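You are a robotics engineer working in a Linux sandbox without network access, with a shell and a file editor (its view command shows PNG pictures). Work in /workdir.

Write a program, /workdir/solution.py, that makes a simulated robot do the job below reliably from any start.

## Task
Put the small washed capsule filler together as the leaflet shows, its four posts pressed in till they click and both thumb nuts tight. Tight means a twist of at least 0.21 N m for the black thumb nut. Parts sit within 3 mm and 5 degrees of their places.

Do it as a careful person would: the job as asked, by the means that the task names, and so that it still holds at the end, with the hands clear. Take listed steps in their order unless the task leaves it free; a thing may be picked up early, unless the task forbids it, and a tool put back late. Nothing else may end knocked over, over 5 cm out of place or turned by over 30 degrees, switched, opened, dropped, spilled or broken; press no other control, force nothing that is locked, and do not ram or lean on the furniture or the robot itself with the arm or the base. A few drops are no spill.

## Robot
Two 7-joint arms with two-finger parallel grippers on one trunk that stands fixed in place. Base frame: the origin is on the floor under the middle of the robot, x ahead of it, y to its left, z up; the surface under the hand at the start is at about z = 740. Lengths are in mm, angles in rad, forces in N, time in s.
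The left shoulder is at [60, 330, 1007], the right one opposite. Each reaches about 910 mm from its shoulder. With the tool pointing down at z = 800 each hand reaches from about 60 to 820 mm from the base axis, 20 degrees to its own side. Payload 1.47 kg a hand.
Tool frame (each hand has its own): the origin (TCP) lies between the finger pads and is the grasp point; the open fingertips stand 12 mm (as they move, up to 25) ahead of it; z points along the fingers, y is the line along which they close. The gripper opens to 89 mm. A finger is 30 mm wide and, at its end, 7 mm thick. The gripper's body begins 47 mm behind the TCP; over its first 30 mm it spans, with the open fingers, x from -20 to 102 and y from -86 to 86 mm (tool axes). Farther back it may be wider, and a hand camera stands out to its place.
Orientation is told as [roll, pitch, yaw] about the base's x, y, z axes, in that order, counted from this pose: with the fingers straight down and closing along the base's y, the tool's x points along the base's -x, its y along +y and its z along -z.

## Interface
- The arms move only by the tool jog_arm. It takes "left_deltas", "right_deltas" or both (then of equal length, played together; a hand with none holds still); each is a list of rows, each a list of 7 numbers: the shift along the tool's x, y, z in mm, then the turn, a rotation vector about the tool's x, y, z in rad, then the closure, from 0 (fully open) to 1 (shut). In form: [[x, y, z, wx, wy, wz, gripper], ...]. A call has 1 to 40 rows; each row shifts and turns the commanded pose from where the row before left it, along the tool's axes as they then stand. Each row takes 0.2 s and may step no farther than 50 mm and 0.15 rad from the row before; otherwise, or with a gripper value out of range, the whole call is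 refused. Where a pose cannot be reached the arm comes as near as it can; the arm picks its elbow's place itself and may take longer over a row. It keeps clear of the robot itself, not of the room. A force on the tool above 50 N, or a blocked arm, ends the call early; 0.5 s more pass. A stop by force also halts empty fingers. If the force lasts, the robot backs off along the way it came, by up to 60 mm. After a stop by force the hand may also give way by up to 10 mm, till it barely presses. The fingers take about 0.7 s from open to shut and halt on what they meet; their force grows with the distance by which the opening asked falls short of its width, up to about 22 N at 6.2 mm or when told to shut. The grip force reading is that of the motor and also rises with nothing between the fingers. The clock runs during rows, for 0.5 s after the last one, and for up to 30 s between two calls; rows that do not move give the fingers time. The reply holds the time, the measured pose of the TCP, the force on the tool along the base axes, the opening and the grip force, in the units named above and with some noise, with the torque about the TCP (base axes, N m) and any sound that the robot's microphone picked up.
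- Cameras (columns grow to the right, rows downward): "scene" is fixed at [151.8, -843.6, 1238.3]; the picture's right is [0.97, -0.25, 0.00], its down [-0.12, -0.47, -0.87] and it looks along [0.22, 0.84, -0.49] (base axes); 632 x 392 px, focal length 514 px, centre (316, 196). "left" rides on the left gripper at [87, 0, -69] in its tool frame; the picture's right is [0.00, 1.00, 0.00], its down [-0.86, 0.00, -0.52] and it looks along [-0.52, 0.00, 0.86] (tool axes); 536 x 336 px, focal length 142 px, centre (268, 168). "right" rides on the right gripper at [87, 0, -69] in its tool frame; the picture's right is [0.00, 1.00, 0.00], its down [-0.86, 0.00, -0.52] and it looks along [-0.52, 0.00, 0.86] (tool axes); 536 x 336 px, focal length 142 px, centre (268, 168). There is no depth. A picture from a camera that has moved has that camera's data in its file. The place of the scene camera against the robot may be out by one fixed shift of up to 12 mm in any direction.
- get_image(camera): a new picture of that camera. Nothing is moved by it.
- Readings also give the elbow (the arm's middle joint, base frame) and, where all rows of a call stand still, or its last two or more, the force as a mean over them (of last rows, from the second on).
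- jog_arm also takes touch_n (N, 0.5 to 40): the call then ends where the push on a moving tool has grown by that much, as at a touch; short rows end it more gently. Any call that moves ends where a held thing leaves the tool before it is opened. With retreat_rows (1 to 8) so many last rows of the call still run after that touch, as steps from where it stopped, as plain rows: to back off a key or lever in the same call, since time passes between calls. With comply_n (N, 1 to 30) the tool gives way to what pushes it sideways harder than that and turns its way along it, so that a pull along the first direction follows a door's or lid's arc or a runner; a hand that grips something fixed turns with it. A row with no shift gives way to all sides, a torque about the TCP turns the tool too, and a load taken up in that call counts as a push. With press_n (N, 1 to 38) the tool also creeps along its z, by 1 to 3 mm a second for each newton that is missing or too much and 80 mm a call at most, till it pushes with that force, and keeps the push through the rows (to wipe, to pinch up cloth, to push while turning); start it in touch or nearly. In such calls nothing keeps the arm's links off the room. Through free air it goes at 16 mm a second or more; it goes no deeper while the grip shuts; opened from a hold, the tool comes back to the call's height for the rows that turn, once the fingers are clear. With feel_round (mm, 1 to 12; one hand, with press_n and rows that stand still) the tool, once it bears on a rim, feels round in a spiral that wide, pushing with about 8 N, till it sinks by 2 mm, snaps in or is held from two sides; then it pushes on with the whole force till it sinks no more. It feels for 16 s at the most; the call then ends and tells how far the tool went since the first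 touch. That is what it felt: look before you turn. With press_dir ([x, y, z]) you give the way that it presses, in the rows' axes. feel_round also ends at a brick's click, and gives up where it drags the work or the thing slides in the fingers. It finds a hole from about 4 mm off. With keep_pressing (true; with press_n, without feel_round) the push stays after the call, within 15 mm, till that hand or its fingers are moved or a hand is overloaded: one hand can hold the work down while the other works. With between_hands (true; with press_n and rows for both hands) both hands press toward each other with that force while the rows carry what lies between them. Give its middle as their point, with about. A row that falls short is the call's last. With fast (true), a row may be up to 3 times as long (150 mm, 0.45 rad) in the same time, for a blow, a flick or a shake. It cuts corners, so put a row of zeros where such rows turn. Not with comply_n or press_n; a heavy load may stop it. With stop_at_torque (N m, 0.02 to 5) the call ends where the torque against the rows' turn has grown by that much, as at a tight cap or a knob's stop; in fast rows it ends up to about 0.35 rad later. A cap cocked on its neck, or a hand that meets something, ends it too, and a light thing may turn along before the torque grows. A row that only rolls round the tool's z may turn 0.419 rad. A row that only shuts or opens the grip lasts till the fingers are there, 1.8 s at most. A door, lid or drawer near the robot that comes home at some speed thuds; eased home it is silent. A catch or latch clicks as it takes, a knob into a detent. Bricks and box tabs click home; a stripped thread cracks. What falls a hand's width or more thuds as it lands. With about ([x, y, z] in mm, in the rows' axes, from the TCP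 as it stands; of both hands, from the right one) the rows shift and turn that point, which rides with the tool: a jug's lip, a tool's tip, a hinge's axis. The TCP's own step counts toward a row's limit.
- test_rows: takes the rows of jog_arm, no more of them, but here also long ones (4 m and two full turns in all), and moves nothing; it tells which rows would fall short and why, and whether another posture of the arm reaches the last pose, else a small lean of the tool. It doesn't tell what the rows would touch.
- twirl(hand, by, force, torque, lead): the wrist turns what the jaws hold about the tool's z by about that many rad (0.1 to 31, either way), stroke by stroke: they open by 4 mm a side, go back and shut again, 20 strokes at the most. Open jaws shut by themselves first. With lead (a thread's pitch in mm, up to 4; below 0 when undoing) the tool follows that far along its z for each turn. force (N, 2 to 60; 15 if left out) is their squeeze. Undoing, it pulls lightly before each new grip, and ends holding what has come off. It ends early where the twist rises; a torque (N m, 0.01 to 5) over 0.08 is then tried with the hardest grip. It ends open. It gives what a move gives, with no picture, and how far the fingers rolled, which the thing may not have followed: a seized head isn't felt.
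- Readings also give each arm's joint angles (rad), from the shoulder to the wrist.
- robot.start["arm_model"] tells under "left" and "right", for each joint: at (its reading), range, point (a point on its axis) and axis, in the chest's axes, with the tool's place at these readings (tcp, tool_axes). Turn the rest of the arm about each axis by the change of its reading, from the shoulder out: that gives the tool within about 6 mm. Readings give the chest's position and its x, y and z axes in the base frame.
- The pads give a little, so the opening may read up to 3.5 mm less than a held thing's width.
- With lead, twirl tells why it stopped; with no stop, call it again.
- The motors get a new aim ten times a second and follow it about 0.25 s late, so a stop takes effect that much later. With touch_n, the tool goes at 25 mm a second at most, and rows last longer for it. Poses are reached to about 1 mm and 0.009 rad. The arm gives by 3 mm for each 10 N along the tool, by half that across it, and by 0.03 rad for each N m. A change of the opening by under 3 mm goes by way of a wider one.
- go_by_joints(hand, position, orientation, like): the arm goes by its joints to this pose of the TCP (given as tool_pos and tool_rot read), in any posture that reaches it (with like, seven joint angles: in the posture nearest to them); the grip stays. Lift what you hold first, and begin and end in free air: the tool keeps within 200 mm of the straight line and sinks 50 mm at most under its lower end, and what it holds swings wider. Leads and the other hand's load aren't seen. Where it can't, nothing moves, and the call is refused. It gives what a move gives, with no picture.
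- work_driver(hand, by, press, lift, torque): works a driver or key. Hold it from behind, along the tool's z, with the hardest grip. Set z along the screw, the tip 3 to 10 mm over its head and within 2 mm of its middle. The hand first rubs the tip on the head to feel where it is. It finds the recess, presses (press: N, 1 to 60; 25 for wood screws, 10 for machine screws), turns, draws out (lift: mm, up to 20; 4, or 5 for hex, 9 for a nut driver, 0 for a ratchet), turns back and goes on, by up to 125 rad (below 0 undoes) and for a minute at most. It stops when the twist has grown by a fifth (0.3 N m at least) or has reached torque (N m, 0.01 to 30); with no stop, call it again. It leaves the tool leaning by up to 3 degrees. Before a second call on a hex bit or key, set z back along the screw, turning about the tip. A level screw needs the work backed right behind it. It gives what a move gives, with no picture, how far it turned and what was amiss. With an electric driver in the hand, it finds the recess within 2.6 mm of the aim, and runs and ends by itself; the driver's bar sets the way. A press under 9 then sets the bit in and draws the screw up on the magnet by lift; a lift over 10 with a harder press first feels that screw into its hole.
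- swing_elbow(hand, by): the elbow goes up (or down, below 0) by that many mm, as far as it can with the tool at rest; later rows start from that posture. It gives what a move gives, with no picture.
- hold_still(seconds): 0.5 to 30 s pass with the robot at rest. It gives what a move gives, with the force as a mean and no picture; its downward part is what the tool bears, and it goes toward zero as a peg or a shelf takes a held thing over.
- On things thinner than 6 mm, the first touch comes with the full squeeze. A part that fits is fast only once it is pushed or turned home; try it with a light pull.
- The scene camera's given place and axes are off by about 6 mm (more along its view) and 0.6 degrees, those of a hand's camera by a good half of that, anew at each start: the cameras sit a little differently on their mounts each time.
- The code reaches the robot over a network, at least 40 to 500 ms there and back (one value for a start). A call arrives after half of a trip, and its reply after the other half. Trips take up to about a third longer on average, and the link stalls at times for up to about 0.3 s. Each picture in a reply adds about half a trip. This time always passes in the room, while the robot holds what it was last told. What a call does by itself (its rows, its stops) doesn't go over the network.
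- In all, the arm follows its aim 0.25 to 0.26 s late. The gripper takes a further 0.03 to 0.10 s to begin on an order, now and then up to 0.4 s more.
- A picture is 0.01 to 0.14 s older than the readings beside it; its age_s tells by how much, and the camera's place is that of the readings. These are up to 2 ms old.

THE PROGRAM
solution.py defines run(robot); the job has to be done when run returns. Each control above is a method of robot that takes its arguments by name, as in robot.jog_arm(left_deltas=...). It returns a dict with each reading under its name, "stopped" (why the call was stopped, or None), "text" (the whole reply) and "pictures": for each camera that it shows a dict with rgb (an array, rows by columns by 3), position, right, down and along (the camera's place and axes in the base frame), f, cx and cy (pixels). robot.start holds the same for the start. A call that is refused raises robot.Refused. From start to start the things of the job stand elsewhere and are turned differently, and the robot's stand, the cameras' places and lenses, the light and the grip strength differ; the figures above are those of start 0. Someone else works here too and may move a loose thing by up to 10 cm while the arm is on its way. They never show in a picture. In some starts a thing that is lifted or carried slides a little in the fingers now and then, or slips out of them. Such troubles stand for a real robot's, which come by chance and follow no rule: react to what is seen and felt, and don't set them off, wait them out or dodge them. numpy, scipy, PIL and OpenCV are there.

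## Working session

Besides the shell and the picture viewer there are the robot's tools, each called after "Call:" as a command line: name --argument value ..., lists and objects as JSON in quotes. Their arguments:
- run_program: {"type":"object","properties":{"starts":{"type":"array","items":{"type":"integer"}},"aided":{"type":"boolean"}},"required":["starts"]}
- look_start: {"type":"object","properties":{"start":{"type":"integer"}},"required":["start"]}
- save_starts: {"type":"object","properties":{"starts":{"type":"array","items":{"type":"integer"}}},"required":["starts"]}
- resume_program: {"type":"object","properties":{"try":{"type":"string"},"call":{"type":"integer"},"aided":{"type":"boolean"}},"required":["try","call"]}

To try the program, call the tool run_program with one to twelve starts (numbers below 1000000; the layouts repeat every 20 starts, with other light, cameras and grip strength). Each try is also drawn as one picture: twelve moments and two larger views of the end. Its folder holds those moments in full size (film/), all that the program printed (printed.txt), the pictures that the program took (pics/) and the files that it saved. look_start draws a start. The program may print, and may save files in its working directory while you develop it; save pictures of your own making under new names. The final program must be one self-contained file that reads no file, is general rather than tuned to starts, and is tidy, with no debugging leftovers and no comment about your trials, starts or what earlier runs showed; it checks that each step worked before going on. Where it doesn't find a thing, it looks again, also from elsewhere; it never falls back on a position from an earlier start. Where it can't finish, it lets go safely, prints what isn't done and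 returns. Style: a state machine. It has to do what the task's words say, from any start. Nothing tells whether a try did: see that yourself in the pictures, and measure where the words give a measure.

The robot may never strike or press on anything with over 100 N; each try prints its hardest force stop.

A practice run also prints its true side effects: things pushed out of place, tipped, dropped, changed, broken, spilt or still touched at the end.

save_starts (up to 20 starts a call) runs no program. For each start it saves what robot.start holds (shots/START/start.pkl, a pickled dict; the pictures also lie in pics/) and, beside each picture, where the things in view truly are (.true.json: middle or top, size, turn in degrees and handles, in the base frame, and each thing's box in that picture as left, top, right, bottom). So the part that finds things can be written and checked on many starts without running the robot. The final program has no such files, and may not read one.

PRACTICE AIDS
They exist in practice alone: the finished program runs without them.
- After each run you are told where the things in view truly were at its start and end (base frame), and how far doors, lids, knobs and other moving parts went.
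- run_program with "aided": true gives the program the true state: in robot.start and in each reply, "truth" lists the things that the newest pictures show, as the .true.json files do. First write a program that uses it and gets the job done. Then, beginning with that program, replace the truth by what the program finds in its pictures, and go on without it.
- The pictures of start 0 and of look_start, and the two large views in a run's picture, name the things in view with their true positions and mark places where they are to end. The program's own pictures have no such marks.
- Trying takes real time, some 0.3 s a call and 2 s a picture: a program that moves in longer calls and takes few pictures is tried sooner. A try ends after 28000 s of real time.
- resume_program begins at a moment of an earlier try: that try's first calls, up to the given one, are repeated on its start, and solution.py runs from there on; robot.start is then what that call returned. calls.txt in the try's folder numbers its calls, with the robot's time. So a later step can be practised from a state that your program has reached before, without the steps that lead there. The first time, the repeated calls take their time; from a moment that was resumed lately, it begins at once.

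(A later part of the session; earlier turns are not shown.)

```bash
cd /workdir; cat src/f_bench.py src/g_arm.py
```

```text
# ---------------------------------------------------------------- what is known of the bench

@dataclass(eq=False)
class Thing:
    """A thing at its pose.  Merit tells how well the pictures bore that pose out; fumbles counts failed grasps."""
    shape: Shape
    pose: np.ndarray
    merit: float = 0.0
    racked: bool = False
    fumbles: int = 0

    @property
    def middle(self):
        return placed(self.pose, self.shape.middle)

    @property
    def prisms(self):
        return self.shape.at(self.pose)

    def is_about_at(self, other):
        points = self.shape.bulk
        return other.shape is self.shape and norm(placed(self.pose, points) - placed(other.pose, points)).max() < 4


def merit_of(thing):
    return thing.merit


# How far a pose may be off, in x, y, z and in the turns about them.
RACK_PLAY = np.array([1.5, 1.5, 0.7, 0.004, 0.004, 0.02])
LEVEL = np.array([3, 3, 0.7, 0.004, 0.004, 0.2])
LEANING = np.array([4, 4, 4, 0.2, 0.2, 0.08])
TOPPLED = np.array([4, 4, 4, 0.5, 0.5, 0.3])


def appraised(shape, pose, views, others):
    return Thing(shape, pose, sum(evidence(shape, pose, views, others)))


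def examine(shape, pose, views, others, spread, axes=np.eye(4)):
    """The thing as the views show it, near this pose."""
    views = sorted(views, key=lambda view: norm(view.eye - pose[:3, 3]))[:5]
    rough = max((appraised(shape, trial, views, others)
                 for trial in (pose, home_in(shape, pose, views, others, spread, axes))), key=merit_of)
    for _ in range(2 if shape.repeats else 0):
        # Glare spoils a plate's colour, so mainly its edges decide between poses a row of holes apart.
        trials = [rough.pose] + [rough.pose @ step for step in shape.repeats]
        best = max(trials, key=lambda trial: np.dot(evidence(shape, trial, views, others), (1, 0.3)))
        rough = appraised(shape, best, views, others)
    if shape is SPRING and tilt(rough.pose) > 0.3:
        return rough
    pose = sharpen(shape, rough.pose, views, others, np.minimum(spread, (2, 2, 2, 0.1, 0.1, 0.1)), axes)
    fine = appraised(shape, pose, views, others)
    return fine if fine.merit > rough.merit - 0.05 else rough


def squared_up(thing):
    """A round thing's pose, spun about its axis so that its x is horizontal-ahead or, when it lies, uppermost.

    A washer's rim has eight flats that do not show in the pictures: after each fumble they are guessed anew."""
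    if thing.shape.turns <= 2:
        return thing.pose
    wanted = (UP if 0.3 < tilt(thing.pose) < PI - 0.3 else np.array([1.0, 0, 0])) @ thing.pose[:3, :3]
    return thing.pose @ about_z(np.arctan2(wanted[1], wanted[0]) + 0.3 * thing.fumbles * (thing.shape is WASHER))


class Room:
    """What a hand has to keep clear of: as solids, and as a skyline that is widened all round."""
    CELL, HALF = 4.0, 700.0

    def __init__(self, things, table):
        self.solids = Solids([item for thing in things for item in thing.prisms] + [(TABLE, table)])
        self.corner = table[:2, 3] - self.HALF
        points = np.vstack([placed(thing.pose, thing.shape.skin) for thing in things])
        tops = np.full((int(2 * self.HALF / self.CELL),) * 2, table[2, 3] + BOARD_TOP + SPRING.height, np.float32)
        np.maximum.at(tops, self.cells(points), points[:, 2])
        self.tops = cv2.dilate(tops, cv2.getStructuringElement(cv2.MORPH_ELLIPSE, (9, 9)))

    def cells(self, points):
        cells = np.clip((points[..., :2] - self.corner) / self.CELL, 0, 2 * self.HALF / self.CELL - 1).astype(int)
        return cells[..., 0], cells[..., 1]

    def overlap(self, points):
        """How far each point lies under the skyline."""
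        return self.tops[self.cells(points)] - points[..., 2]

    def over(self, pose, cloud, margin):
        """The pose, raised if need be so that these points of it are this far over the skyline."""
        return raised(pose, max(0, self.overlap(placed(pose, cloud)).max() + margin))

    def clearance(self, points):
        """The least gap between the points and the solids; heights are known better, and count fourfold."""
        return self.solids.gaps(points[self.overlap(points) > -8], steep=4).min(initial=8.0)


class Bench:
    """The table with the drying board, the leaflet and all parts whose places are known."""

    def __init__(self, board_pose):
        self.board = Thing(BOARD, board_pose)
        self.leaflet = Thing(LEAFLET, board_pose @ PROPPED)
        self.parts = [Thing(shape, board_pose @ pose) for shape, pose in RACKED]

    @property
    def board_top(self):
        return self.board.pose[2, 3] + BOARD_TOP

    @property
    def ground(self):
        return [self.board.pose[2, 3], self.board_top]

    def prisms(self, *without):
        things = [thing for thing in [self.board, self.leaflet] + self.parts if thing not in without]
        return [item for thing in things for item in thing.prisms] + [(TABLE, self.board.pose)]

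    def room(self, *without):
        things = [thing for thing in [self.board, self.leaflet] + self.parts if thing not in without]
        return Room(things, self.board.pose)

    def floors(self, centre, half):
        """The heights of the broad level surfaces around a spot."""
        axes = [np.linspace(middle - reach, middle + reach, 25) for middle, reach in zip(centre, half)]
        spots = np.stack(np.meshgrid(*axes, [0]), -1).reshape(-1, 3)
        levels, counts = np.unique(np.round(Solids(self.prisms(self.leaflet)).heights(spots)), return_counts=True)
        floors = []
        for level in levels[np.argsort(-counts)][:np.sum(counts >= 6)]:
            if all(abs(level - floor) > 3 for floor in floors):
                floors.append(level)
        return floors

    def of_shape(self, shape):
        return [part for part in self.parts if part.shape is shape]

    def take_stock(self, views):
        """Fits the board and the leaflet, and notes which parts are in their racks."""
        pose = home_in(KIT, self.board.pose, views, [], (5, 5, 0.01, 0.001, 0.001, 0.02))
        pose = sharpen(KIT, pose, views, [], RACK_PLAY * (1, 1, 0.02, 0.1, 0.1, 1))
        self.board.pose = level_at(pose, self.board.pose[2, 3])
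        self.parts = [Thing(shape, self.board.pose @ pose, racked=True) for shape, pose in RACKED]
        others = self.prisms(self.leaflet)
        pose = home_in(LEAFLET, self.leaflet.pose, views, others, (30, 35, 0.5, 0.003, 0.003, 0.14), crowd=1200)
        self.leaflet.pose = sharpen(LEAFLET, pose, views, others, np.array((5, 5, 0.5, 0.003, 0.01, 0.03)))
        for part in list(self.parts):
            if not self.in_its_rack(part, views):
                self.parts.remove(part)

    def in_its_rack(self, part, views):
        seen = examine(part.shape, part.pose, views, self.prisms(part), RACK_PLAY)
        part.merit = seen.merit
        return seen.merit > 0.8 * part.shape.faint and norm(seen.middle - part.middle) < 3

    def rested(self, shape, pose):
        """The pose tipped into the nearest attitude of rest, and set on the highest thing that is under its middle."""
        ups = turned(pose, [(rest @ symmetry)[2, :3] for rest in shape.rests for symmetry in shape.symmetries()])
        up = ups[np.argmax(ups[:, 2])]
        tipping = np.arccos(min(up[2], 1)) * unit(np.cross(up, UP))
        pose = nudged(pose, shape, np.append(np.zeros(3), tipping), np.eye(4))
        middle, lowest = placed(pose, shape.middle), placed(pose, shape.skin)[:, 2].min()
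        floors = Solids(self.prisms(self.leaflet)).near(middle, shape.size + 30).heights(placed(pose, shape.bulk))
        floors = floors[floors < middle[2] + 2]
        return raised(pose, floors.max() - lowest) if len(floors) else pose

    def unsunk(self, thing):
        """The thing, raised out of what bears it if its fit has put it a little too low."""
        points = placed(thing.pose, thing.shape.skin)
        depths = Solids(self.prisms(self.leaflet)).near(thing.middle, thing.shape.size).heights(points) - points[:, 2]
        return replace(thing, pose=raised(thing.pose, depths[depths < 2.5].max(initial=0)))

    def confirm(self, part, views):
        """Fits a part afresh to close views, in whichever way it lies; strikes it off if they do not show it.

        Bright steel and the thin card hardly show in their racks: there the fingers have to tell."""
        shape = part.shape
        if part.racked and (self.in_its_rack(part, views) or shape.faint <= 0.5):
            return True
        self.parts.remove(part)
        others, part.racked = self.prisms(), False
        if not views:
            return False
        fits = [examine(shape, part.pose, views, others, LEVEL if shape.size < 30 else LEANING)]
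        if shape.size < 30:
            fits += self.search(shape, views, part.middle, (20, 20), self.floors(part.middle, (12, 12)), 1)
        start = max(fits, key=merit_of).pose
        best = level = examine(shape, self.rested(shape, start), views, others, LEVEL)
        if level.merit < 1.1:
            fits.append(examine(shape, start, views, others, TOPPLED))
        for fit in map(self.unsunk, sorted(fits, key=merit_of)):
            if fit.merit > level.merit + shape.vague and (self.could_lie(fit) or fit.merit > level.merit + 0.3):
                best = fit
        if shape is POST and tilt(best.pose) > 0.5:
            # Only the edges at its ends tell which way round a fallen post lies.
            both = [best, examine(shape, best.pose @ shift(0, 0, shape.height) @ FLIP, views, others, LEVEL)]
            best = max(both, key=lambda fit: evidence(shape, fit.pose, views, others)[0])
        if best.merit < shape.faint:
            return False
        part.pose, part.merit = best.pose, best.merit
        self.parts.append(part)
        return True

    def could_lie(self, thing):
        """Whether the thing's middle is over what it touches, and nothing else is in its place or on top of it."""
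        shape, middle = thing.shape, thing.middle
        near = Solids(self.prisms()).near(middle, shape.size + 5)
        outside = placed(thing.pose, shape.skin)
        touching = outside[Solids(self.prisms(self.leaflet)).near(middle, shape.size + 5).gaps(outside).min(0, initial=9) < 3]
        ways = about_z(PI / 6 * np.arange(12))[:, :3, 0]
        borne = ((touching - middle) @ ways.T).max(0, initial=-9).min() > -4
        buried = near.heights([middle])[0] > outside[:, 2].max() + 4
        sunk = np.mean(near.gaps(placed(thing.pose, shape.bulk)).min(0, initial=0) < -1) > 0.06 * (1 + (shape.size > 30))
        taken = any(norm(part.middle - middle) < 0.6 * min(shape.size, part.shape.size) + 3
                    for part in self.parts if part.shape.size < 2 * shape.size)
        return bool(borne and not (buried or sunk or taken))

    def search(self, shape, views, centre, half, floors, count, dismissed=()):
        """Up to so many things that look like the shape and are not known yet, the likeliest first."""
        found, others = [], self.prisms()
        for rest in shape.rests:
            poses = (pose for pose in likely_poses(shape, rest, views, centre, half, floors)
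                     if self.could_lie(Thing(shape, pose)))
            for pose in itertools.islice(poses, 2 * count + 2):
                level = examine(shape, pose, views, others, LEVEL)
                found.append(level)
                if shape.size > 30 and level.merit > 0.4 * shape.faint:
                    found.append(self.unsunk(examine(shape, level.pose, views, others, LEANING)))
        distinct = []
        for thing in sorted(found, key=merit_of, reverse=True):
            fresh = all(norm(thing.middle - other.middle) > shape.size for other in distinct) \
                and all(norm(thing.middle - spot) > 5 for spot in dismissed)
            if fresh and self.could_lie(thing):
                distinct.append(thing)
        return distinct[:count]


# ---------------------------------------------------------------- the arms

class Mishap(Exception):
    """Something went otherwise than planned; the job goes on from a fresh look."""


class Dropped(Mishap):
    """The held part has left the fingers."""


SLIDE = 12.0


class Arm:
    """One arm with its gripper and its camera.  A held part is its load, posed in the tool's frame."""

    def __init__(self, robot, name):
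        self.robot, self.name = robot, name
        self.side = 1 if name == "left" else -1
        self.shoulder = np.array([60.0, 330.0 * self.side, 1007.0])
        self.home = pointing_down((330, 480 * self.side, 1020), 0.9 * self.side)
        self.closure = 0.0
        self.load, self.clicked = None, False
        self.note(robot.start)
        self.mount = inv(self.pose) @ camera_pose(robot.start["pictures"][name])

    def note(self, reply):
        turn = Rotation.from_euler("xyz", reply[f"{self.name}_tool_rot"]).as_rotvec()
        self.pose = frame(reply[f"{self.name}_tool_pos"], turn) @ DOWN
        self.width = reply[f"{self.name}_grip_width"]
        self.roll = reply[f"{self.name}_joint angles"][6]
        self.stopped = reply["stopped"] or ""
        self.clicked |= "snap" in str(reply.get("heard"))

    @property
    def load_pose(self):
        return self.pose @ self.load.pose

    # -- what the arm can reach

    def outward(self, pose):
        """The horizontal way from the shoulder to the wrist."""
        return (pose[:3, 3] - 230 * pose[:3, 2] - self.shoulder)[:2]

    def bearing(self, pose):
        return np.arctan2(*self.outward(pose)[::-1])

    def winding(self, pose):
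        """About how far the last joint stands from its lower stop at a pose."""
        return (self.side * (heading(pose @ DOWN) - self.bearing(pose)) + 0.2) % (2 * PI) - 0.2

    def strain(self, pose):
        """Zero for a pose well within reach, up to about 1 at its limits, infinite beyond them."""
        reach, winding = norm(self.outward(pose)), self.winding(pose)
        if not (215 < reach < 716 and 0.1 < winding < 5.8):
            return np.inf
        return ramp(reach, 650, 716) + ramp(reach, 280, 215) + 0.5 * ramp(abs(winding - 2.95), 2.5, 2.85)

    def route(self, waypoints, step, turn_step=0.14):
        """Poses in straight lines through the waypoints, turning the way round that the wrist allows."""
        poses = [self.pose]
        winding = self.roll + PI + wrap(self.winding(self.pose) - self.roll - PI)
        for end in waypoints:
            start = poses[-1]
            yaws = [heading(pose @ DOWN) for pose in (start, end)]
            leans = [turn_of(about_z(-yaw) @ pose @ DOWN) for yaw, pose in zip(yaws, (start, end))]
            turn = wrap(yaws[1] - yaws[0])
            winding += self.side * (turn - wrap(self.bearing(end) - self.bearing(start)))
            laps = int(winding < -0.4) - int(winding > 6.3) if abs(turn) > 0.2 else 0
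            turn, winding = turn + self.side * 2 * PI * laps, winding + 2 * PI * laps
            count = int(np.ceil(max(distance(start, end) / step, (abs(turn) + norm(leans[1] - leans[0])) / turn_step)))
            for share in np.arange(1, count + 1) / max(count, 1):
                at = start[:3, 3] + share * (end[:3, 3] - start[:3, 3])
                lean = leans[0] + share * (leans[1] - leans[0])
                poses.append(frame(at, (yaws[0] + share * turn) * UP) @ frame(turn=lean) @ DOWN)
        return np.array(poses)

    def rows(self, poses):
        steps = inv(poses[:-1]) @ poses[1:]
        return [[*map(float, step[:3, 3]), *map(float, turn_of(step)), self.closure] for step in steps]

    def reaches(self, *waypoints):
        try:
            reply = self.robot.test_rows(**{f"{self.name}_deltas": self.rows(self.route(waypoints, 200, 0.7))})
        except self.robot.Refused:
            return False
        return "every row is in reach" in reply

    # -- moving

    def jog(self, rows, **guards):
        """Plays rows, and tells whether they ran to their end."""
        for first in range(0, len(rows), 40):
            self.note(self.robot.jog_arm(**{f"{self.name}_deltas": rows[first:first + 40]}, **guards))
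            if self.load and self.width < 3:
                raise Dropped(f"the {self.load.shape.name} left the fingers")
            if self.stopped:
                return False
        return True

    def move(self, *waypoints, step=40):
        if not self.jog(self.rows(self.route(waypoints, step))):
            why = self.stopped
            self.wait()
            raise Mishap(f"the {self.name} arm was {why}")

    def probe(self, target, touch, step=2):
        """Moves slowly toward a pose, and tells whether it touched something on the way."""
        return not self.jog(self.rows(self.route([target], step)), touch_n=touch)

    def wait(self, rows=3, **guards):
        return self.jog([[0, 0, 0, 0, 0, 0, self.closure]] * rows, **guards)

    def press_down(self, force, rows=5, **guards):
        self.wait(rows, press_n=force, press_dir=[float(value) for value in -self.pose[2, :3]], **guards)

    def settle(self, target, point=(0, 0, 0), within=0.5):
        """Nudges the tool until this point of it stands where it would at the target pose."""
        for gain in (1, 0.9, 0.7, 0.7, 0.6, 0.6):
            error, turn = placed(target, point) - placed(self.pose, point), turn_of(inv(self.pose) @ target)
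            if norm(error * (1, 1, 0.5)) <= within and norm(turn) < 0.012:
                return
            swung = self.pose @ shift(*point) @ frame(turn=gain * turn * (norm(turn) > 0.006)) @ inv(shift(*point))
            self.move(shift(*gain * error) @ swung, step=5)
        if norm(placed(target, point) - placed(self.pose, point)) > 3:
            raise Mishap(f"the {self.name} arm does not get to its pose")

    def travel(self, target, room, opening=None):
        """Goes up as far as the skyline asks, across, and down to the target."""
        if opening is not None:
            self.closure = closure_for(opening)
        poses = self.route([target], 12, 0.1)
        lacking = room.overlap(placed(poses, self.cloud())).max(1) + 12
        if (lacking < 0).all():
            return self.move(target)
        cruise = (poses[:, 2, 3] + lacking).max()
        start, end = (raised(pose, max(0, cruise - pose[2, 3])) for pose in (self.pose, target))
        if end[2, 3] - target[2, 3] > 5 and distance(start, end) > 60:
            self.move(start, end)
            return self.move(end, target, step=15)
        return self.move(start, end, target, step=40 if distance(start, end) > 60 else 15)

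    def unwind(self):
        """From free air to its home, in the posture that leaves the joints the most room: the elbow straight up."""
        like = [-self.side * self.bearing(self.home), -0.6, 0, 2.4, 0, 1.3, self.winding(self.home) - PI]
        self.note(self.robot.go_by_joints(hand=self.name, position=self.home[:3, 3].tolist(),
                                          orientation=[0, 0, float(heading(self.home @ DOWN))],
                                          like=[float(angle) for angle in like]))

    def cloud(self):
        """Points all over the gripper, in the tool's frame: on the way to the opening asked for, or with its load as
        far down as that may have slid."""
        if self.load:
            slid = placed(shift(0, 0, SLIDE) @ self.load.pose, self.load.shape.skin)
            return np.vstack([gripper_skin(round(self.width))[::2], slid])
        widths = np.linspace(self.width, OPEN * (1 - self.closure), 3)
        return np.vstack([gripper_skin(width)[::2] for width in set(np.round(widths))])

    # -- turning a nut

    def roll_by(self, angle, lead=0.0, **guards):
        """Rolls about the fingers, following a thread of this pitch; tells whether nothing stopped it."""
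        count = int(np.ceil(abs(angle) / 0.82))
        rolling = [[0, 0, 0, 0, 0, float(angle / count / 2), self.closure]] * count if count else []
        sinking = [[0, 0, float(lead * angle / (2 * PI)), 0, 0, 0, self.closure]] if lead else []
        return self.jog(rolling + sinking + rolling, **guards)

    def spin(self, angle, opening):
        """Runs the nut between the fingers down by this angle, stroke by stroke; tells how far that sinks it."""
        axis, done = self.pose[:3, 3].copy(), 0.0
        while done < angle - 0.3:
            self.roll_by(self.side * self.roll - 2.5)
            sunk = axis - THREAD_PITCH * done / (2 * PI) * UP
            self.settle(pointing_down(sunk, heading(self.pose @ DOWN)), (0, 0, 20), within=0.6)
            self.shut()
            before = self.roll
            free = self.roll_by(min(5.0, angle - done), THREAD_PITCH, stop_at_torque=0.12)
            done += abs(self.roll - before)
            self.open_to(opening)
            if not free:
                break
        return THREAD_PITCH * done / (2 * PI)

    def tighten(self, torque):
        """Turns the nut between the fingers until it resists with this torque; tells how far that was."""
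        rolled = 0.0
        for _ in range(3):
            reply = self.robot.twirl(hand=self.name, by=12, torque=torque, lead=THREAD_PITCH)
            self.note(reply)
            self.closure = closure_for(self.width)
            rolled += float(reply.get("fingers rolled") or 0)
            if "torque asked for" in self.stopped:
                return rolled
        raise Mishap("a thumb nut does not get tight")

    # -- the fingers and the camera

    def open_to(self, width):
        self.load, self.closure = None, closure_for(width)
        self.wait(2)

    def shut(self):
        self.closure = 1.0
        self.wait(2)

    def ease_onto(self, width):
        """Closes lightly and in two steps on a thin thing, which would flip if the fingers shut on it at once."""
        for asked in (width + 2.4, width - 1.6):
            self.closure = closure_for(asked)
            self.wait(2)

    def view(self, picture):
        blinds = [(prism, self.pose) for prism in finger_prisms(self.width) + PALM]
        return View(picture, self.pose @ self.mount, blinds + (self.load.shape.at(self.load_pose) if self.load else []))

    def look(self):
        return self.view(self.robot.get_image(camera=self.name)["pictures"][self.name])

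    def viewpoint(self, eye, attitude, room):
        """The tool's pose in this attitude with the camera at this place, or as much higher as the skyline asks."""
        return room.over(moved_to(attitude, eye - turned(attitude, self.mount[:3, 3])), self.cloud(), 16)


def closure_for(width):
    return float(np.clip(1 - width / OPEN, 0, 1))
```

```bash
cd /workdir; cat src/h_plan.py; sed -n 1,200p src/i_job.py
```

```text
# ---------------------------------------------------------------- the leaflet's steps, and ways to hold the parts

@dataclass(eq=False)
class Place:
    """Where a part is put, in the base's frame.

    entry: the height of the part's underside at which it first meets what guides it.
    drop:  how far above the place it may be let go, to slide the rest of the way.
    touch: the force that counts as a touch.
    slack: how far above the place the pictures may put it when it is there.
    """
    shape: Shape
    pose: np.ndarray
    entry: float
    drop: float = 3.0
    touch: float = 6.0
    slack: float = 3.0
    part: Thing = None


POST_TOP = BASE_TOP - TENON + POST.height
SPRING_SEAT = BASE_TOP + 5
DECK = SPRING_SEAT + SPRING.height + LONG_PLATE.height
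NUT_SEAT = DECK + WASHER.height
NUT_START = STUD_TOP - 7
CAPPED = DECK + MIDDLE_PLATE.height + CAPPING_PLATE.height
TIGHT = 0.3


def leaflet_steps():
    def centred(shape, z):
        return [Place(shape, shift(0, 0, z), POST_TOP, drop=12, slack=2.2)]

    return [[Place(POST, shift(x, y, BASE_TOP - TENON), BASE_TOP, drop=7, touch=5) for x, y in POST_SPOTS],
            centred(EJECTOR, BASE_TOP),
            [Place(SPRING, shift(x, y, SPRING_SEAT), POST_TOP, drop=45, touch=4, slack=9) for x, y in POST_SPOTS],
            centred(LONG_PLATE, DECK - LONG_PLATE.height),
            [Place(WASHER, shift(x, y, DECK), STUD_TOP, drop=10, touch=3, slack=5) for x, y in STUD_SPOTS],
            [Place(NUT, shift(x, y, NUT_START), STUD_TOP, drop=3.5, touch=3, slack=4) for x, y in STUD_SPOTS],
            centred(MIDDLE_PLATE, DECK),
            centred(CAPPING_PLATE, DECK + MIDDLE_PLATE.height),
            centred(GUARD_FRAME, CAPPED),
            [Place(CARD, shift(-47, 0, BASE_TOP), 27.5, touch=3)],
            [Place(TAMPER, shift(0, 0, CAPPED - 8), CAPPED + GUARD_FRAME.height, touch=4)]]


@dataclass(eq=False)
class Hold:
    """A way to grip a part: the tool's pose in the part's frame, the width between the pads, and a reluctance."""
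    grip: np.ndarray
    width: float
    cost: float


def hold(width, tips, cost=0.0, lean=0.0, yaw=0.0):
    """The hold that has the middle of the fingertips at this point of the part."""
    return Hold(shift(*tips) @ about_z(yaw) @ about_y(lean) @ DOWN @ shift(0, 0, -tip_depth(width)), width, cost)


def standing_holds(radius, high, highest):
    """Holds on an upright round part; those higher up, off the middle or leaning are for tight corners."""
    holds = [hold(2 * radius, (0, 0, 2)), hold(2 * radius, (0, 0, 5), 0.3)]
    for z, cost in ((high, 1.0), (highest, 2.0)):
        holds += [hold(2 * radius, (aside, 0, z), cost + abs(aside) / 12) for aside in (0, -6, 6, -11, 11)]
    return holds + [hold(2 * radius, (0, 0, high), 1.8, lean) for lean in (-0.35, 0.35)]


def lying_holds(radius, slanted, crosswise):
    """Holds on a round part that lies, at these spots along it.

    At 45 degrees, by the fingers' corners, it can be set upright; from straight above it can only be moved."""
    corner, bottom = 15 * np.sqrt(0.5), 1.3 - min(radius, 9)
    holds = [hold(2 * radius, (bottom + corner, 0, z - corner), 1.5 + k / 3, PI / 4) for k, z in enumerate(slanted)]
    holds += [hold(2 * radius, (bottom, 0, z), 3 + k / 2, PI / 2) for k, z in enumerate(crosswise)]
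    return holds + [replace(way, grip=way.grip @ about_z(PI)) for way in holds]


# The deeper a part sits between the pads, the farther it can slide there without falling.
PLATE_HOLDS = [hold(58, (0, along, tips), cost + abs(along) / 16, yaw=PI / 2)
               for tips, cost in ((-7, 0), (-3, 1), (1.2, 2), (3, 4)) for along in (0, -14, 14, -28, 28)]
# A washer that lies flat is pinched by the low corners of leaning fingers, which bear on the ground.
PINCH = hold(14.6, (1 - 15 * np.cos(0.25), 0, 0.7 + 15 * np.sin(0.25)), 1.5, 0.25)
SCREWING = hold(26.8, (0, 0, 4))
HOLDS = {
    POST: [hold(10, (0, 0, 31)), hold(10, (0, 0, 43), 1), hold(10, (0, 0, 55), 2)] + lying_holds(5, (62, 50, 72), (45, 25, 65)),
    SPRING: standing_holds(7.5, 11, 14.5) + lying_holds(7.5, (10, 13, 7), (10, 16, 21)),
    WASHER: [hold(14.6, (0, 0, -5), yaw=PI / 8), hold(14.6, (0, 0, -2), 0.8, yaw=PI / 8), PINCH],
    NUT: standing_holds(13.4, 8, 11) + lying_holds(13.4, (8,), (8, 16)),
    CARD: [hold(70, (aside, 0, z), cost) for aside in (-5, 5) for z, cost in ((28, 0), (39, 1))],
    TAMPER: [hold(12, (0, 0, z), cost, lean, PI / 2)
             for z, cost, lean in ((16, 0, 0), (22, 0.6, 0), (26, 1.5, -0.35), (26, 1.5, 0.35))],
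    **dict.fromkeys(PLATES, PLATE_HOLDS),
}


@dataclass(eq=False)
class Plan:
    """With which arm and hold a part is taken and where it is let go, and how wide the fingers open for each."""
    arm: Arm
    hold: Hold
    grasp: np.ndarray
    opening: float
    goal: np.ndarray
    release: float

    @property
    def ends(self):
        return np.array([self.grasp, self.goal @ self.hold.grip])

    @property
    def attitudes(self):
        return self.ends[:, :3, :3]


def crowding(room, tool, width, slacks):
    """How tight it is for the fingers, from zero to infinite, with the best of these slacks a side; and the opening."""
    tightest = room.clearance(placed(tool, gripper_skin(width)))
    best = (np.inf, width)
    for slack in slacks if tightest > 1.2 else ():
        gap = min(tightest, slack + 1, room.clearance(placed(tool, gripper_skin(width + 2 * slack))))
        if gap > 1.2:
            best = min(best, (8 / gap - 1, width + 2 * slack))
        if gap >= min(tightest, slack):
            break
    return best


def is_workable(tool, arm):
    return tool[2, 2] < -0.5 and np.isfinite(arm.strain(tool))


class Planner:
    """Finds ways to bring a part to one of some goals, or to within a drop above it."""

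    def __init__(self, shape, goals, drop, room):
        self.shape, self.goals, self.drop, self.room = shape, goals, drop, room
        self.leaves = functools.lru_cache(maxsize=None)(lambda way, arm: list(self.ways_to_leave(way, arm)))

    def ways_to_take(self, part, way, arm):
        """Each feasible grasp with this hold: its cost, the tool's pose and the opening."""
        for symmetry in self.shape.symmetries():
            tool = squared_up(part) @ symmetry @ way.grip
            if abs(tool[2, 1]) < (0.1 if self.shape.turns > 2 else 0.6) and is_workable(tool, arm):
                cost, opening = crowding(self.room, tool, way.width, (7, 4, 2.7))
                if np.isfinite(cost):
                    yield cost + arm.strain(tool) + 0.08 * abs(arm.winding(tool) - arm.winding(arm.pose)), tool, opening

    def release(self, way, goal, height):
        cost, opening = crowding(self.room, raised(goal, height) @ way.grip, way.width, (4, 2.5))
        return cost + 0.01 * height, opening, height

    def ways_to_leave(self, way, arm):
        """Each feasible release with this hold: its cost, the part's pose and the opening."""
        for goal in self.goals:
            if is_workable(goal @ way.grip, arm):
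                cost, release, height = min(self.release(way, goal, share * self.drop) for share in (0, 0.4, 0.8))
                if np.isfinite(cost):
                    yield cost + arm.strain(goal @ way.grip), raised(goal, height), release

    def plans(self, part, arms, shunned=()):
        """Plans that differ from one another, the easiest first.  The first of the arms is preferred."""
        plans = []
        for way, (rank, arm) in itertools.product(sorted(HOLDS[self.shape], key=lambda way: way.cost), enumerate(arms)):
            if len(plans) > 8 and min(cost for cost, _ in plans) < way.cost + 0.4 * rank + 3:
                continue
            for take, grasp, opening in self.ways_to_take(part, way, arm):
                failed = sum(distance(grasp, old) < 8 and dot(grasp[:3, 1], old[:3, 1]) ** 2 > 0.8 for old in shunned)
                for leave, goal, release in self.leaves(way, arm):
                    turning = abs(arm.winding(goal @ way.grip) - arm.winding(grasp))
                    cost = way.cost + take + leave + 0.1 * turning + 0.4 * rank + failed
                    plans.append((cost, Plan(arm, way, grasp, opening, goal, release)))
        distinct = []
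        for _, plan in sorted(plans, key=lambda entry: entry[0]):
            alike = [old for old in distinct if old.arm is plan.arm]
            if len(alike) < 8 and not any(np.allclose(plan.attitudes, old.attitudes, atol=0.4) for old in alike):
                distinct.append(plan)
        return distinct


def free_spots(part, bench):
    """Poses in which the part would rest on the board or the table with ample room, the nearest first."""
    room, shape = bench.room(part), part.shape
    rest = max(shape.rests, key=lambda rest: abs(rest[2, 2]) if abs(part.pose[2, 2]) > 0.7 else -abs(rest[2, 2]))
    spots = placed(bench.board.pose, [(x, y, 0) for x in range(-140, 170, 25) for y in range(-450, 450, 25)])
    margins = 22 * np.array([(0, 0, 0), (1, 0, 0), (-1, 0, 0), (0, 1, 0), (0, -1, 0)])
    for at in spots[np.argsort(norm(spots - part.middle))]:
        near = room.solids.near(at, shape.size + 130)
        for yaw in np.arange(4 if shape.turns <= 2 or tilt(rest) else 1) * PI / 4:
            resting = about_z(yaw) @ at_rest(shape, rest)
            heights = near.heights((placed(resting, shape.bulk)[:, None] + margins).reshape(-1, 3) + at)
            if np.ptp(heights) < 1 and heights[0] < bench.board_top + 1 and norm((at - part.middle)[:2]) > 25:
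                yield shift(at[0], at[1], heights[0]) @ resting
# ---------------------------------------------------------------- the job

class State(enum.Enum):
    FIND_BOARD = enum.auto()
    CALIBRATE = enum.auto()
    SURVEY = enum.auto()
    CHOOSE = enum.auto()
    SEARCH = enum.auto()
    APPROACH = enum.auto()
    PICK = enum.auto()
    CARRY = enum.auto()
    SEAT = enum.auto()
    PUSH_HOME = enum.auto()
    CHECK = enum.auto()
    SET_DOWN = enum.auto()
    RUN_NUTS_DOWN = enum.auto()
    TIGHTEN = enum.auto()
    RECOVER = enum.auto()
    GIVE_UP = enum.auto()
    WITHDRAW = enum.auto()
    END = enum.auto()


TABLE_HEIGHT = 740.0
MOST_SETBACKS = 7
SURVEY_SPOTS = [(x * (-1) ** row - 30, y) for row, y in enumerate(range(-390, 251, 160)) for x in (-140, 0, 140)]
SEARCH_AREA = ((20, -20, 0), (235, 470))
# Along the plate that is looked at: the spot aimed at, and the wrist's winding and leans.
CALIBRATION_VIEWS = [(50, 0.3, 0.0, 0.3), (-50, 0.5, -0.25, 0.0), (0, 1.3, 0.35, -0.1), (45, 2.2, -0.35, 0.2),
                     (-30, 3.0, 0.0, 0.0)]
SURE = 0.9
BASE_PLAY = np.array([2.5, 2.5, 0.3, 0.002, 0.002, 0.025])
IN_PLACE = np.array([0.8, 0.8, 3, 0.01, 0.01, 0.01])
IN_HAND = np.array([0.7, 0.4, 4, 0.01, 0.03, 0.01])
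IN_HAND_BROAD = np.array([3, 0.5, 4, 0.01, 0.06, 0.01])


class Job:
    """The state machine.  Each state is the method of its name, and returns the next state."""

    def __init__(self, robot):
        self.robot = robot
        self.arms = [Arm(robot, name) for name in HANDS]
        self.steps = leaflet_steps()
        self.bench = self.base = self.place = self.part = self.plan = self.aim = None
        self.lost_at = self.doubted = None
        self.direct = self.nuts_tight = False
        self.setbacks = self.misses = 0
        self.shunned, self.stations, self.as_surveyed, self.retaken, self.dismissed = [], [], [], [], []

    def run(self, state=State.FIND_BOARD):
        while state is not State.END:
            try:
                state = getattr(self, state.name.lower())()
            except (Mishap, self.robot.Refused) as mishap:
                print(f"{state.name.lower()}: {mishap}")
                self.setbacks += 1
                if self.setbacks > MOST_SETBACKS + 2:
                    self.report()
                    return
                state = State.RECOVER

    @property
    def places(self):
        return [place for step in self.steps for place in step]

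    def loose(self, shape):
        seated = [place.part for place in self.places]
        return [part for part in self.bench.of_shape(shape) if part not in seated]

    def use(self, arm):
        """Gives the work to this arm, once the other is out of its way."""
        if arm is not self.arm:
            self.arm.travel(self.arm.home, self.bench.room())
            self.arm = arm
        return arm

    # -- looking

    def look_from(self, eye, arms=None, like=None):
        """A view from about this place, with whichever arm and turn of the wrist gets there most easily."""
        room, options = self.bench.room(), []
        for arm in arms or ([self.arm] if self.arm.load else self.arms):
            poses = [arm.viewpoint(eye, pointing_down((0, 0, 0), yaw), room) for yaw in np.arange(24) * PI / 12]
            costs = [arm.strain(pose) + 0.4 * abs(arm.winding(pose) - arm.winding(arm.pose if like is None else like))
                     + 0.02 * (placed(pose, arm.mount[:3, 3])[2] - eye[2]) + 2 * (arm is not self.arm) for pose in poses]
            options += [(costs[k], arm, poses[k]) for k in np.argsort(costs)[:9:3] if np.isfinite(costs[k])]
        for _, arm, pose in sorted(options, key=lambda option: option[0]):
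            if self.use(arm).reaches(raised(pose, 30), pose):
                arm.travel(pose, room)
                return [arm.look()]
        return []

    def scout(self, spots, height):
        """Views from this high above the board over each of these spots."""
        z = self.bench.board.pose[2, 3] + BOARD_TOP + height
        return [view for spot in spots for view in self.look_from(np.array([spot[0], spot[1], z]))]

    def elsewhere(self):
        """A level direction that is another one after each setback."""
        return about_z(2.4 * self.setbacks)[:3, 0]

    def tour(self):
        """Views of the whole bench, each with the arm that took it; after a setback from somewhat other places."""
        aside = 70 * min(self.setbacks, 1) * self.elsewhere()
        spots = placed(self.bench.board.pose, [(x, y, 0) for x, y in SURVEY_SPOTS]) + aside
        return [(self.arm, view) for spot in spots[::-self.arm.side] for view in self.scout([spot], 195)]

    def look_again(self, stations):
        """New views from places of the first tour, which know what has changed there besides the parts moved since."""
        room, views = self.bench.room(), []
        then, now = self.as_surveyed, self.bench.parts
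        moved = [thing for some, others in ((then, now), (now, then)) for thing in some
                 if not any(thing.is_about_at(other) for other in others)]
        for arm, earlier in sorted(stations, key=lambda station: station[0] is not self.arm):
            tool = earlier.pose @ inv(arm.mount)
            if room.overlap(placed(tool, gripper_skin(OPEN))).max() < -4:
                self.use(arm).travel(tool, room, OPEN)
                arm.settle(tool, within=1.0)
                views.append(arm.look())
                views[-1].compare(earlier, self.bench.board_top, [item for thing in moved for item in thing.prisms])
        return views

    def identify(self, shape, views, centre, half, floors, count):
        """Adds to the bench up to so many things of this shape; a doubtful one is first looked at from close by."""
        for thing in self.bench.search(shape, views, centre, half, floors, count + 3, self.dismissed):
            if count > 0 and thing.merit > 0.6 * shape.faint and self.bench.could_lie(thing):
                self.bench.parts.append(thing)
                eye = thing.middle + (shape.size + 100) * UP
                sure = thing.merit > 1.3 * shape.faint
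                count -= sure or self.bench.confirm(thing, self.look_from(eye) + self.look_from(eye + (-50, 40, 0))
                                                    + self.retaken)

    def refit_base(self, views):
        """Follows the base, which stands loose and may have shifted, and with it all that is seated on it."""
        seated = [self.base] + [place.part for place in self.places if place.part]
        plates = [place for place in self.places if place.part and place.shape in PLATES]
        filler = stacked(tuple((place.shape, place.pose[2, 3]) for place in plates))
        others = self.bench.prisms(self.base, *(place.part for place in plates))

        def is_sure(fit):
            return fit.merit > (filler.faint if distance(fit.pose, self.base.pose) < 2 else SURE)

        seen = examine(filler, self.base.pose, views, others, BASE_PLAY)
        if not is_sure(seen):
            views = views + self.scout(placed(self.base.pose, [(0, -60, 0), (0, 60, 0)]), 240)
            seen = examine(filler, self.base.pose, views, others, 2 * BASE_PLAY)
        if not is_sure(seen):
            poses = likely_poses(filler, np.eye(4), views, self.base.middle, (150, 150), [self.base.pose[2, 3]], 3)
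            poses = (pose for pose in poses if abs(heading(inv(self.base.pose) @ pose)) < PI / 2)
            seen = max([seen] + [examine(filler, pose, views, self.bench.prisms(*seated), BASE_PLAY)
                                 for pose in itertools.islice(poses, 6)], key=merit_of)
        if seen.merit < (0.7 if distance(seen.pose, self.base.pose) < 2 else 1) * filler.faint:
            raise Mishap("the base is not to be seen")
        change = level_at(seen.pose, self.base.pose[2, 3]) @ inv(self.base.pose)
        for thing in seated:
            thing.pose = change @ thing.pose

    def look_at_place(self, place):
        """The part in a place as it shows from the hand and from above, and if it does not, from aside as well."""
        views = [self.arm.look()] + self.look_from(place.part.middle + 135 * UP)
        self.refit_base(views)
        for aside in (None, (-70, 50, 140), (-70, -50, 140)):
            views += self.look_from(place.part.middle + aside) if aside else []
            seen = examine(place.shape, place.part.pose, views, self.bench.prisms(place.part), IN_PLACE)
            if seen.merit > 0.7 * place.shape.faint:
                return seen
        return None

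    def lies_in(self, place, part):
        off = placed(inv(self.base.pose @ place.pose), part.middle) - place.shape.middle
        return norm(off[:2]) < 3 and off[2] < place.slack and abs(part.pose[2, 2]) > np.cos(15 / (place.shape.size + 100))

    def settle_in(self, place, part):
        """Notes that a part is in its place."""
        part.pose, part.racked, place.part = self.base.pose @ place.pose, False, part
        self.doubted, self.setbacks, self.misses, self.shunned, self.dismissed = None, 0, 0, [], []
        print(f"{place.shape.name} in place")
        return State.CHOOSE

    # -- states: getting to know the bench

    def find_board(self):
        pictures = self.robot.start["pictures"]
        if self.setbacks:
            for arm in self.arms:
                arm.move(pointing_down((380 + 20 * self.setbacks, 190 * arm.side, 1080), 0.4 * arm.side))
            pictures = {name: self.robot.get_image(camera=name)["pictures"][name] for name in pictures}
        views = [View(pictures["scene"], camera_pose(pictures["scene"]))]
        views += [arm.view(pictures[arm.name]) for arm in self.arms]
        poses = likely_poses(KIT, np.eye(4), views, (450, 0), (400, 600), [TABLE_HEIGHT], cell=5)
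        kits = [examine(KIT, pose, views, [], np.array((8, 8, 5, 0.003, 0.003, 0.04)))
                for pose in itertools.islice(poses, 1)]
        if not kits or kits[0].merit < KIT.faint:
            raise Mishap("the board with the parts is not to be seen")
        self.bench = Bench(level_at(kits[0].pose, TABLE_HEIGHT))
        return State.CALIBRATE

    def calibrate(self):
```

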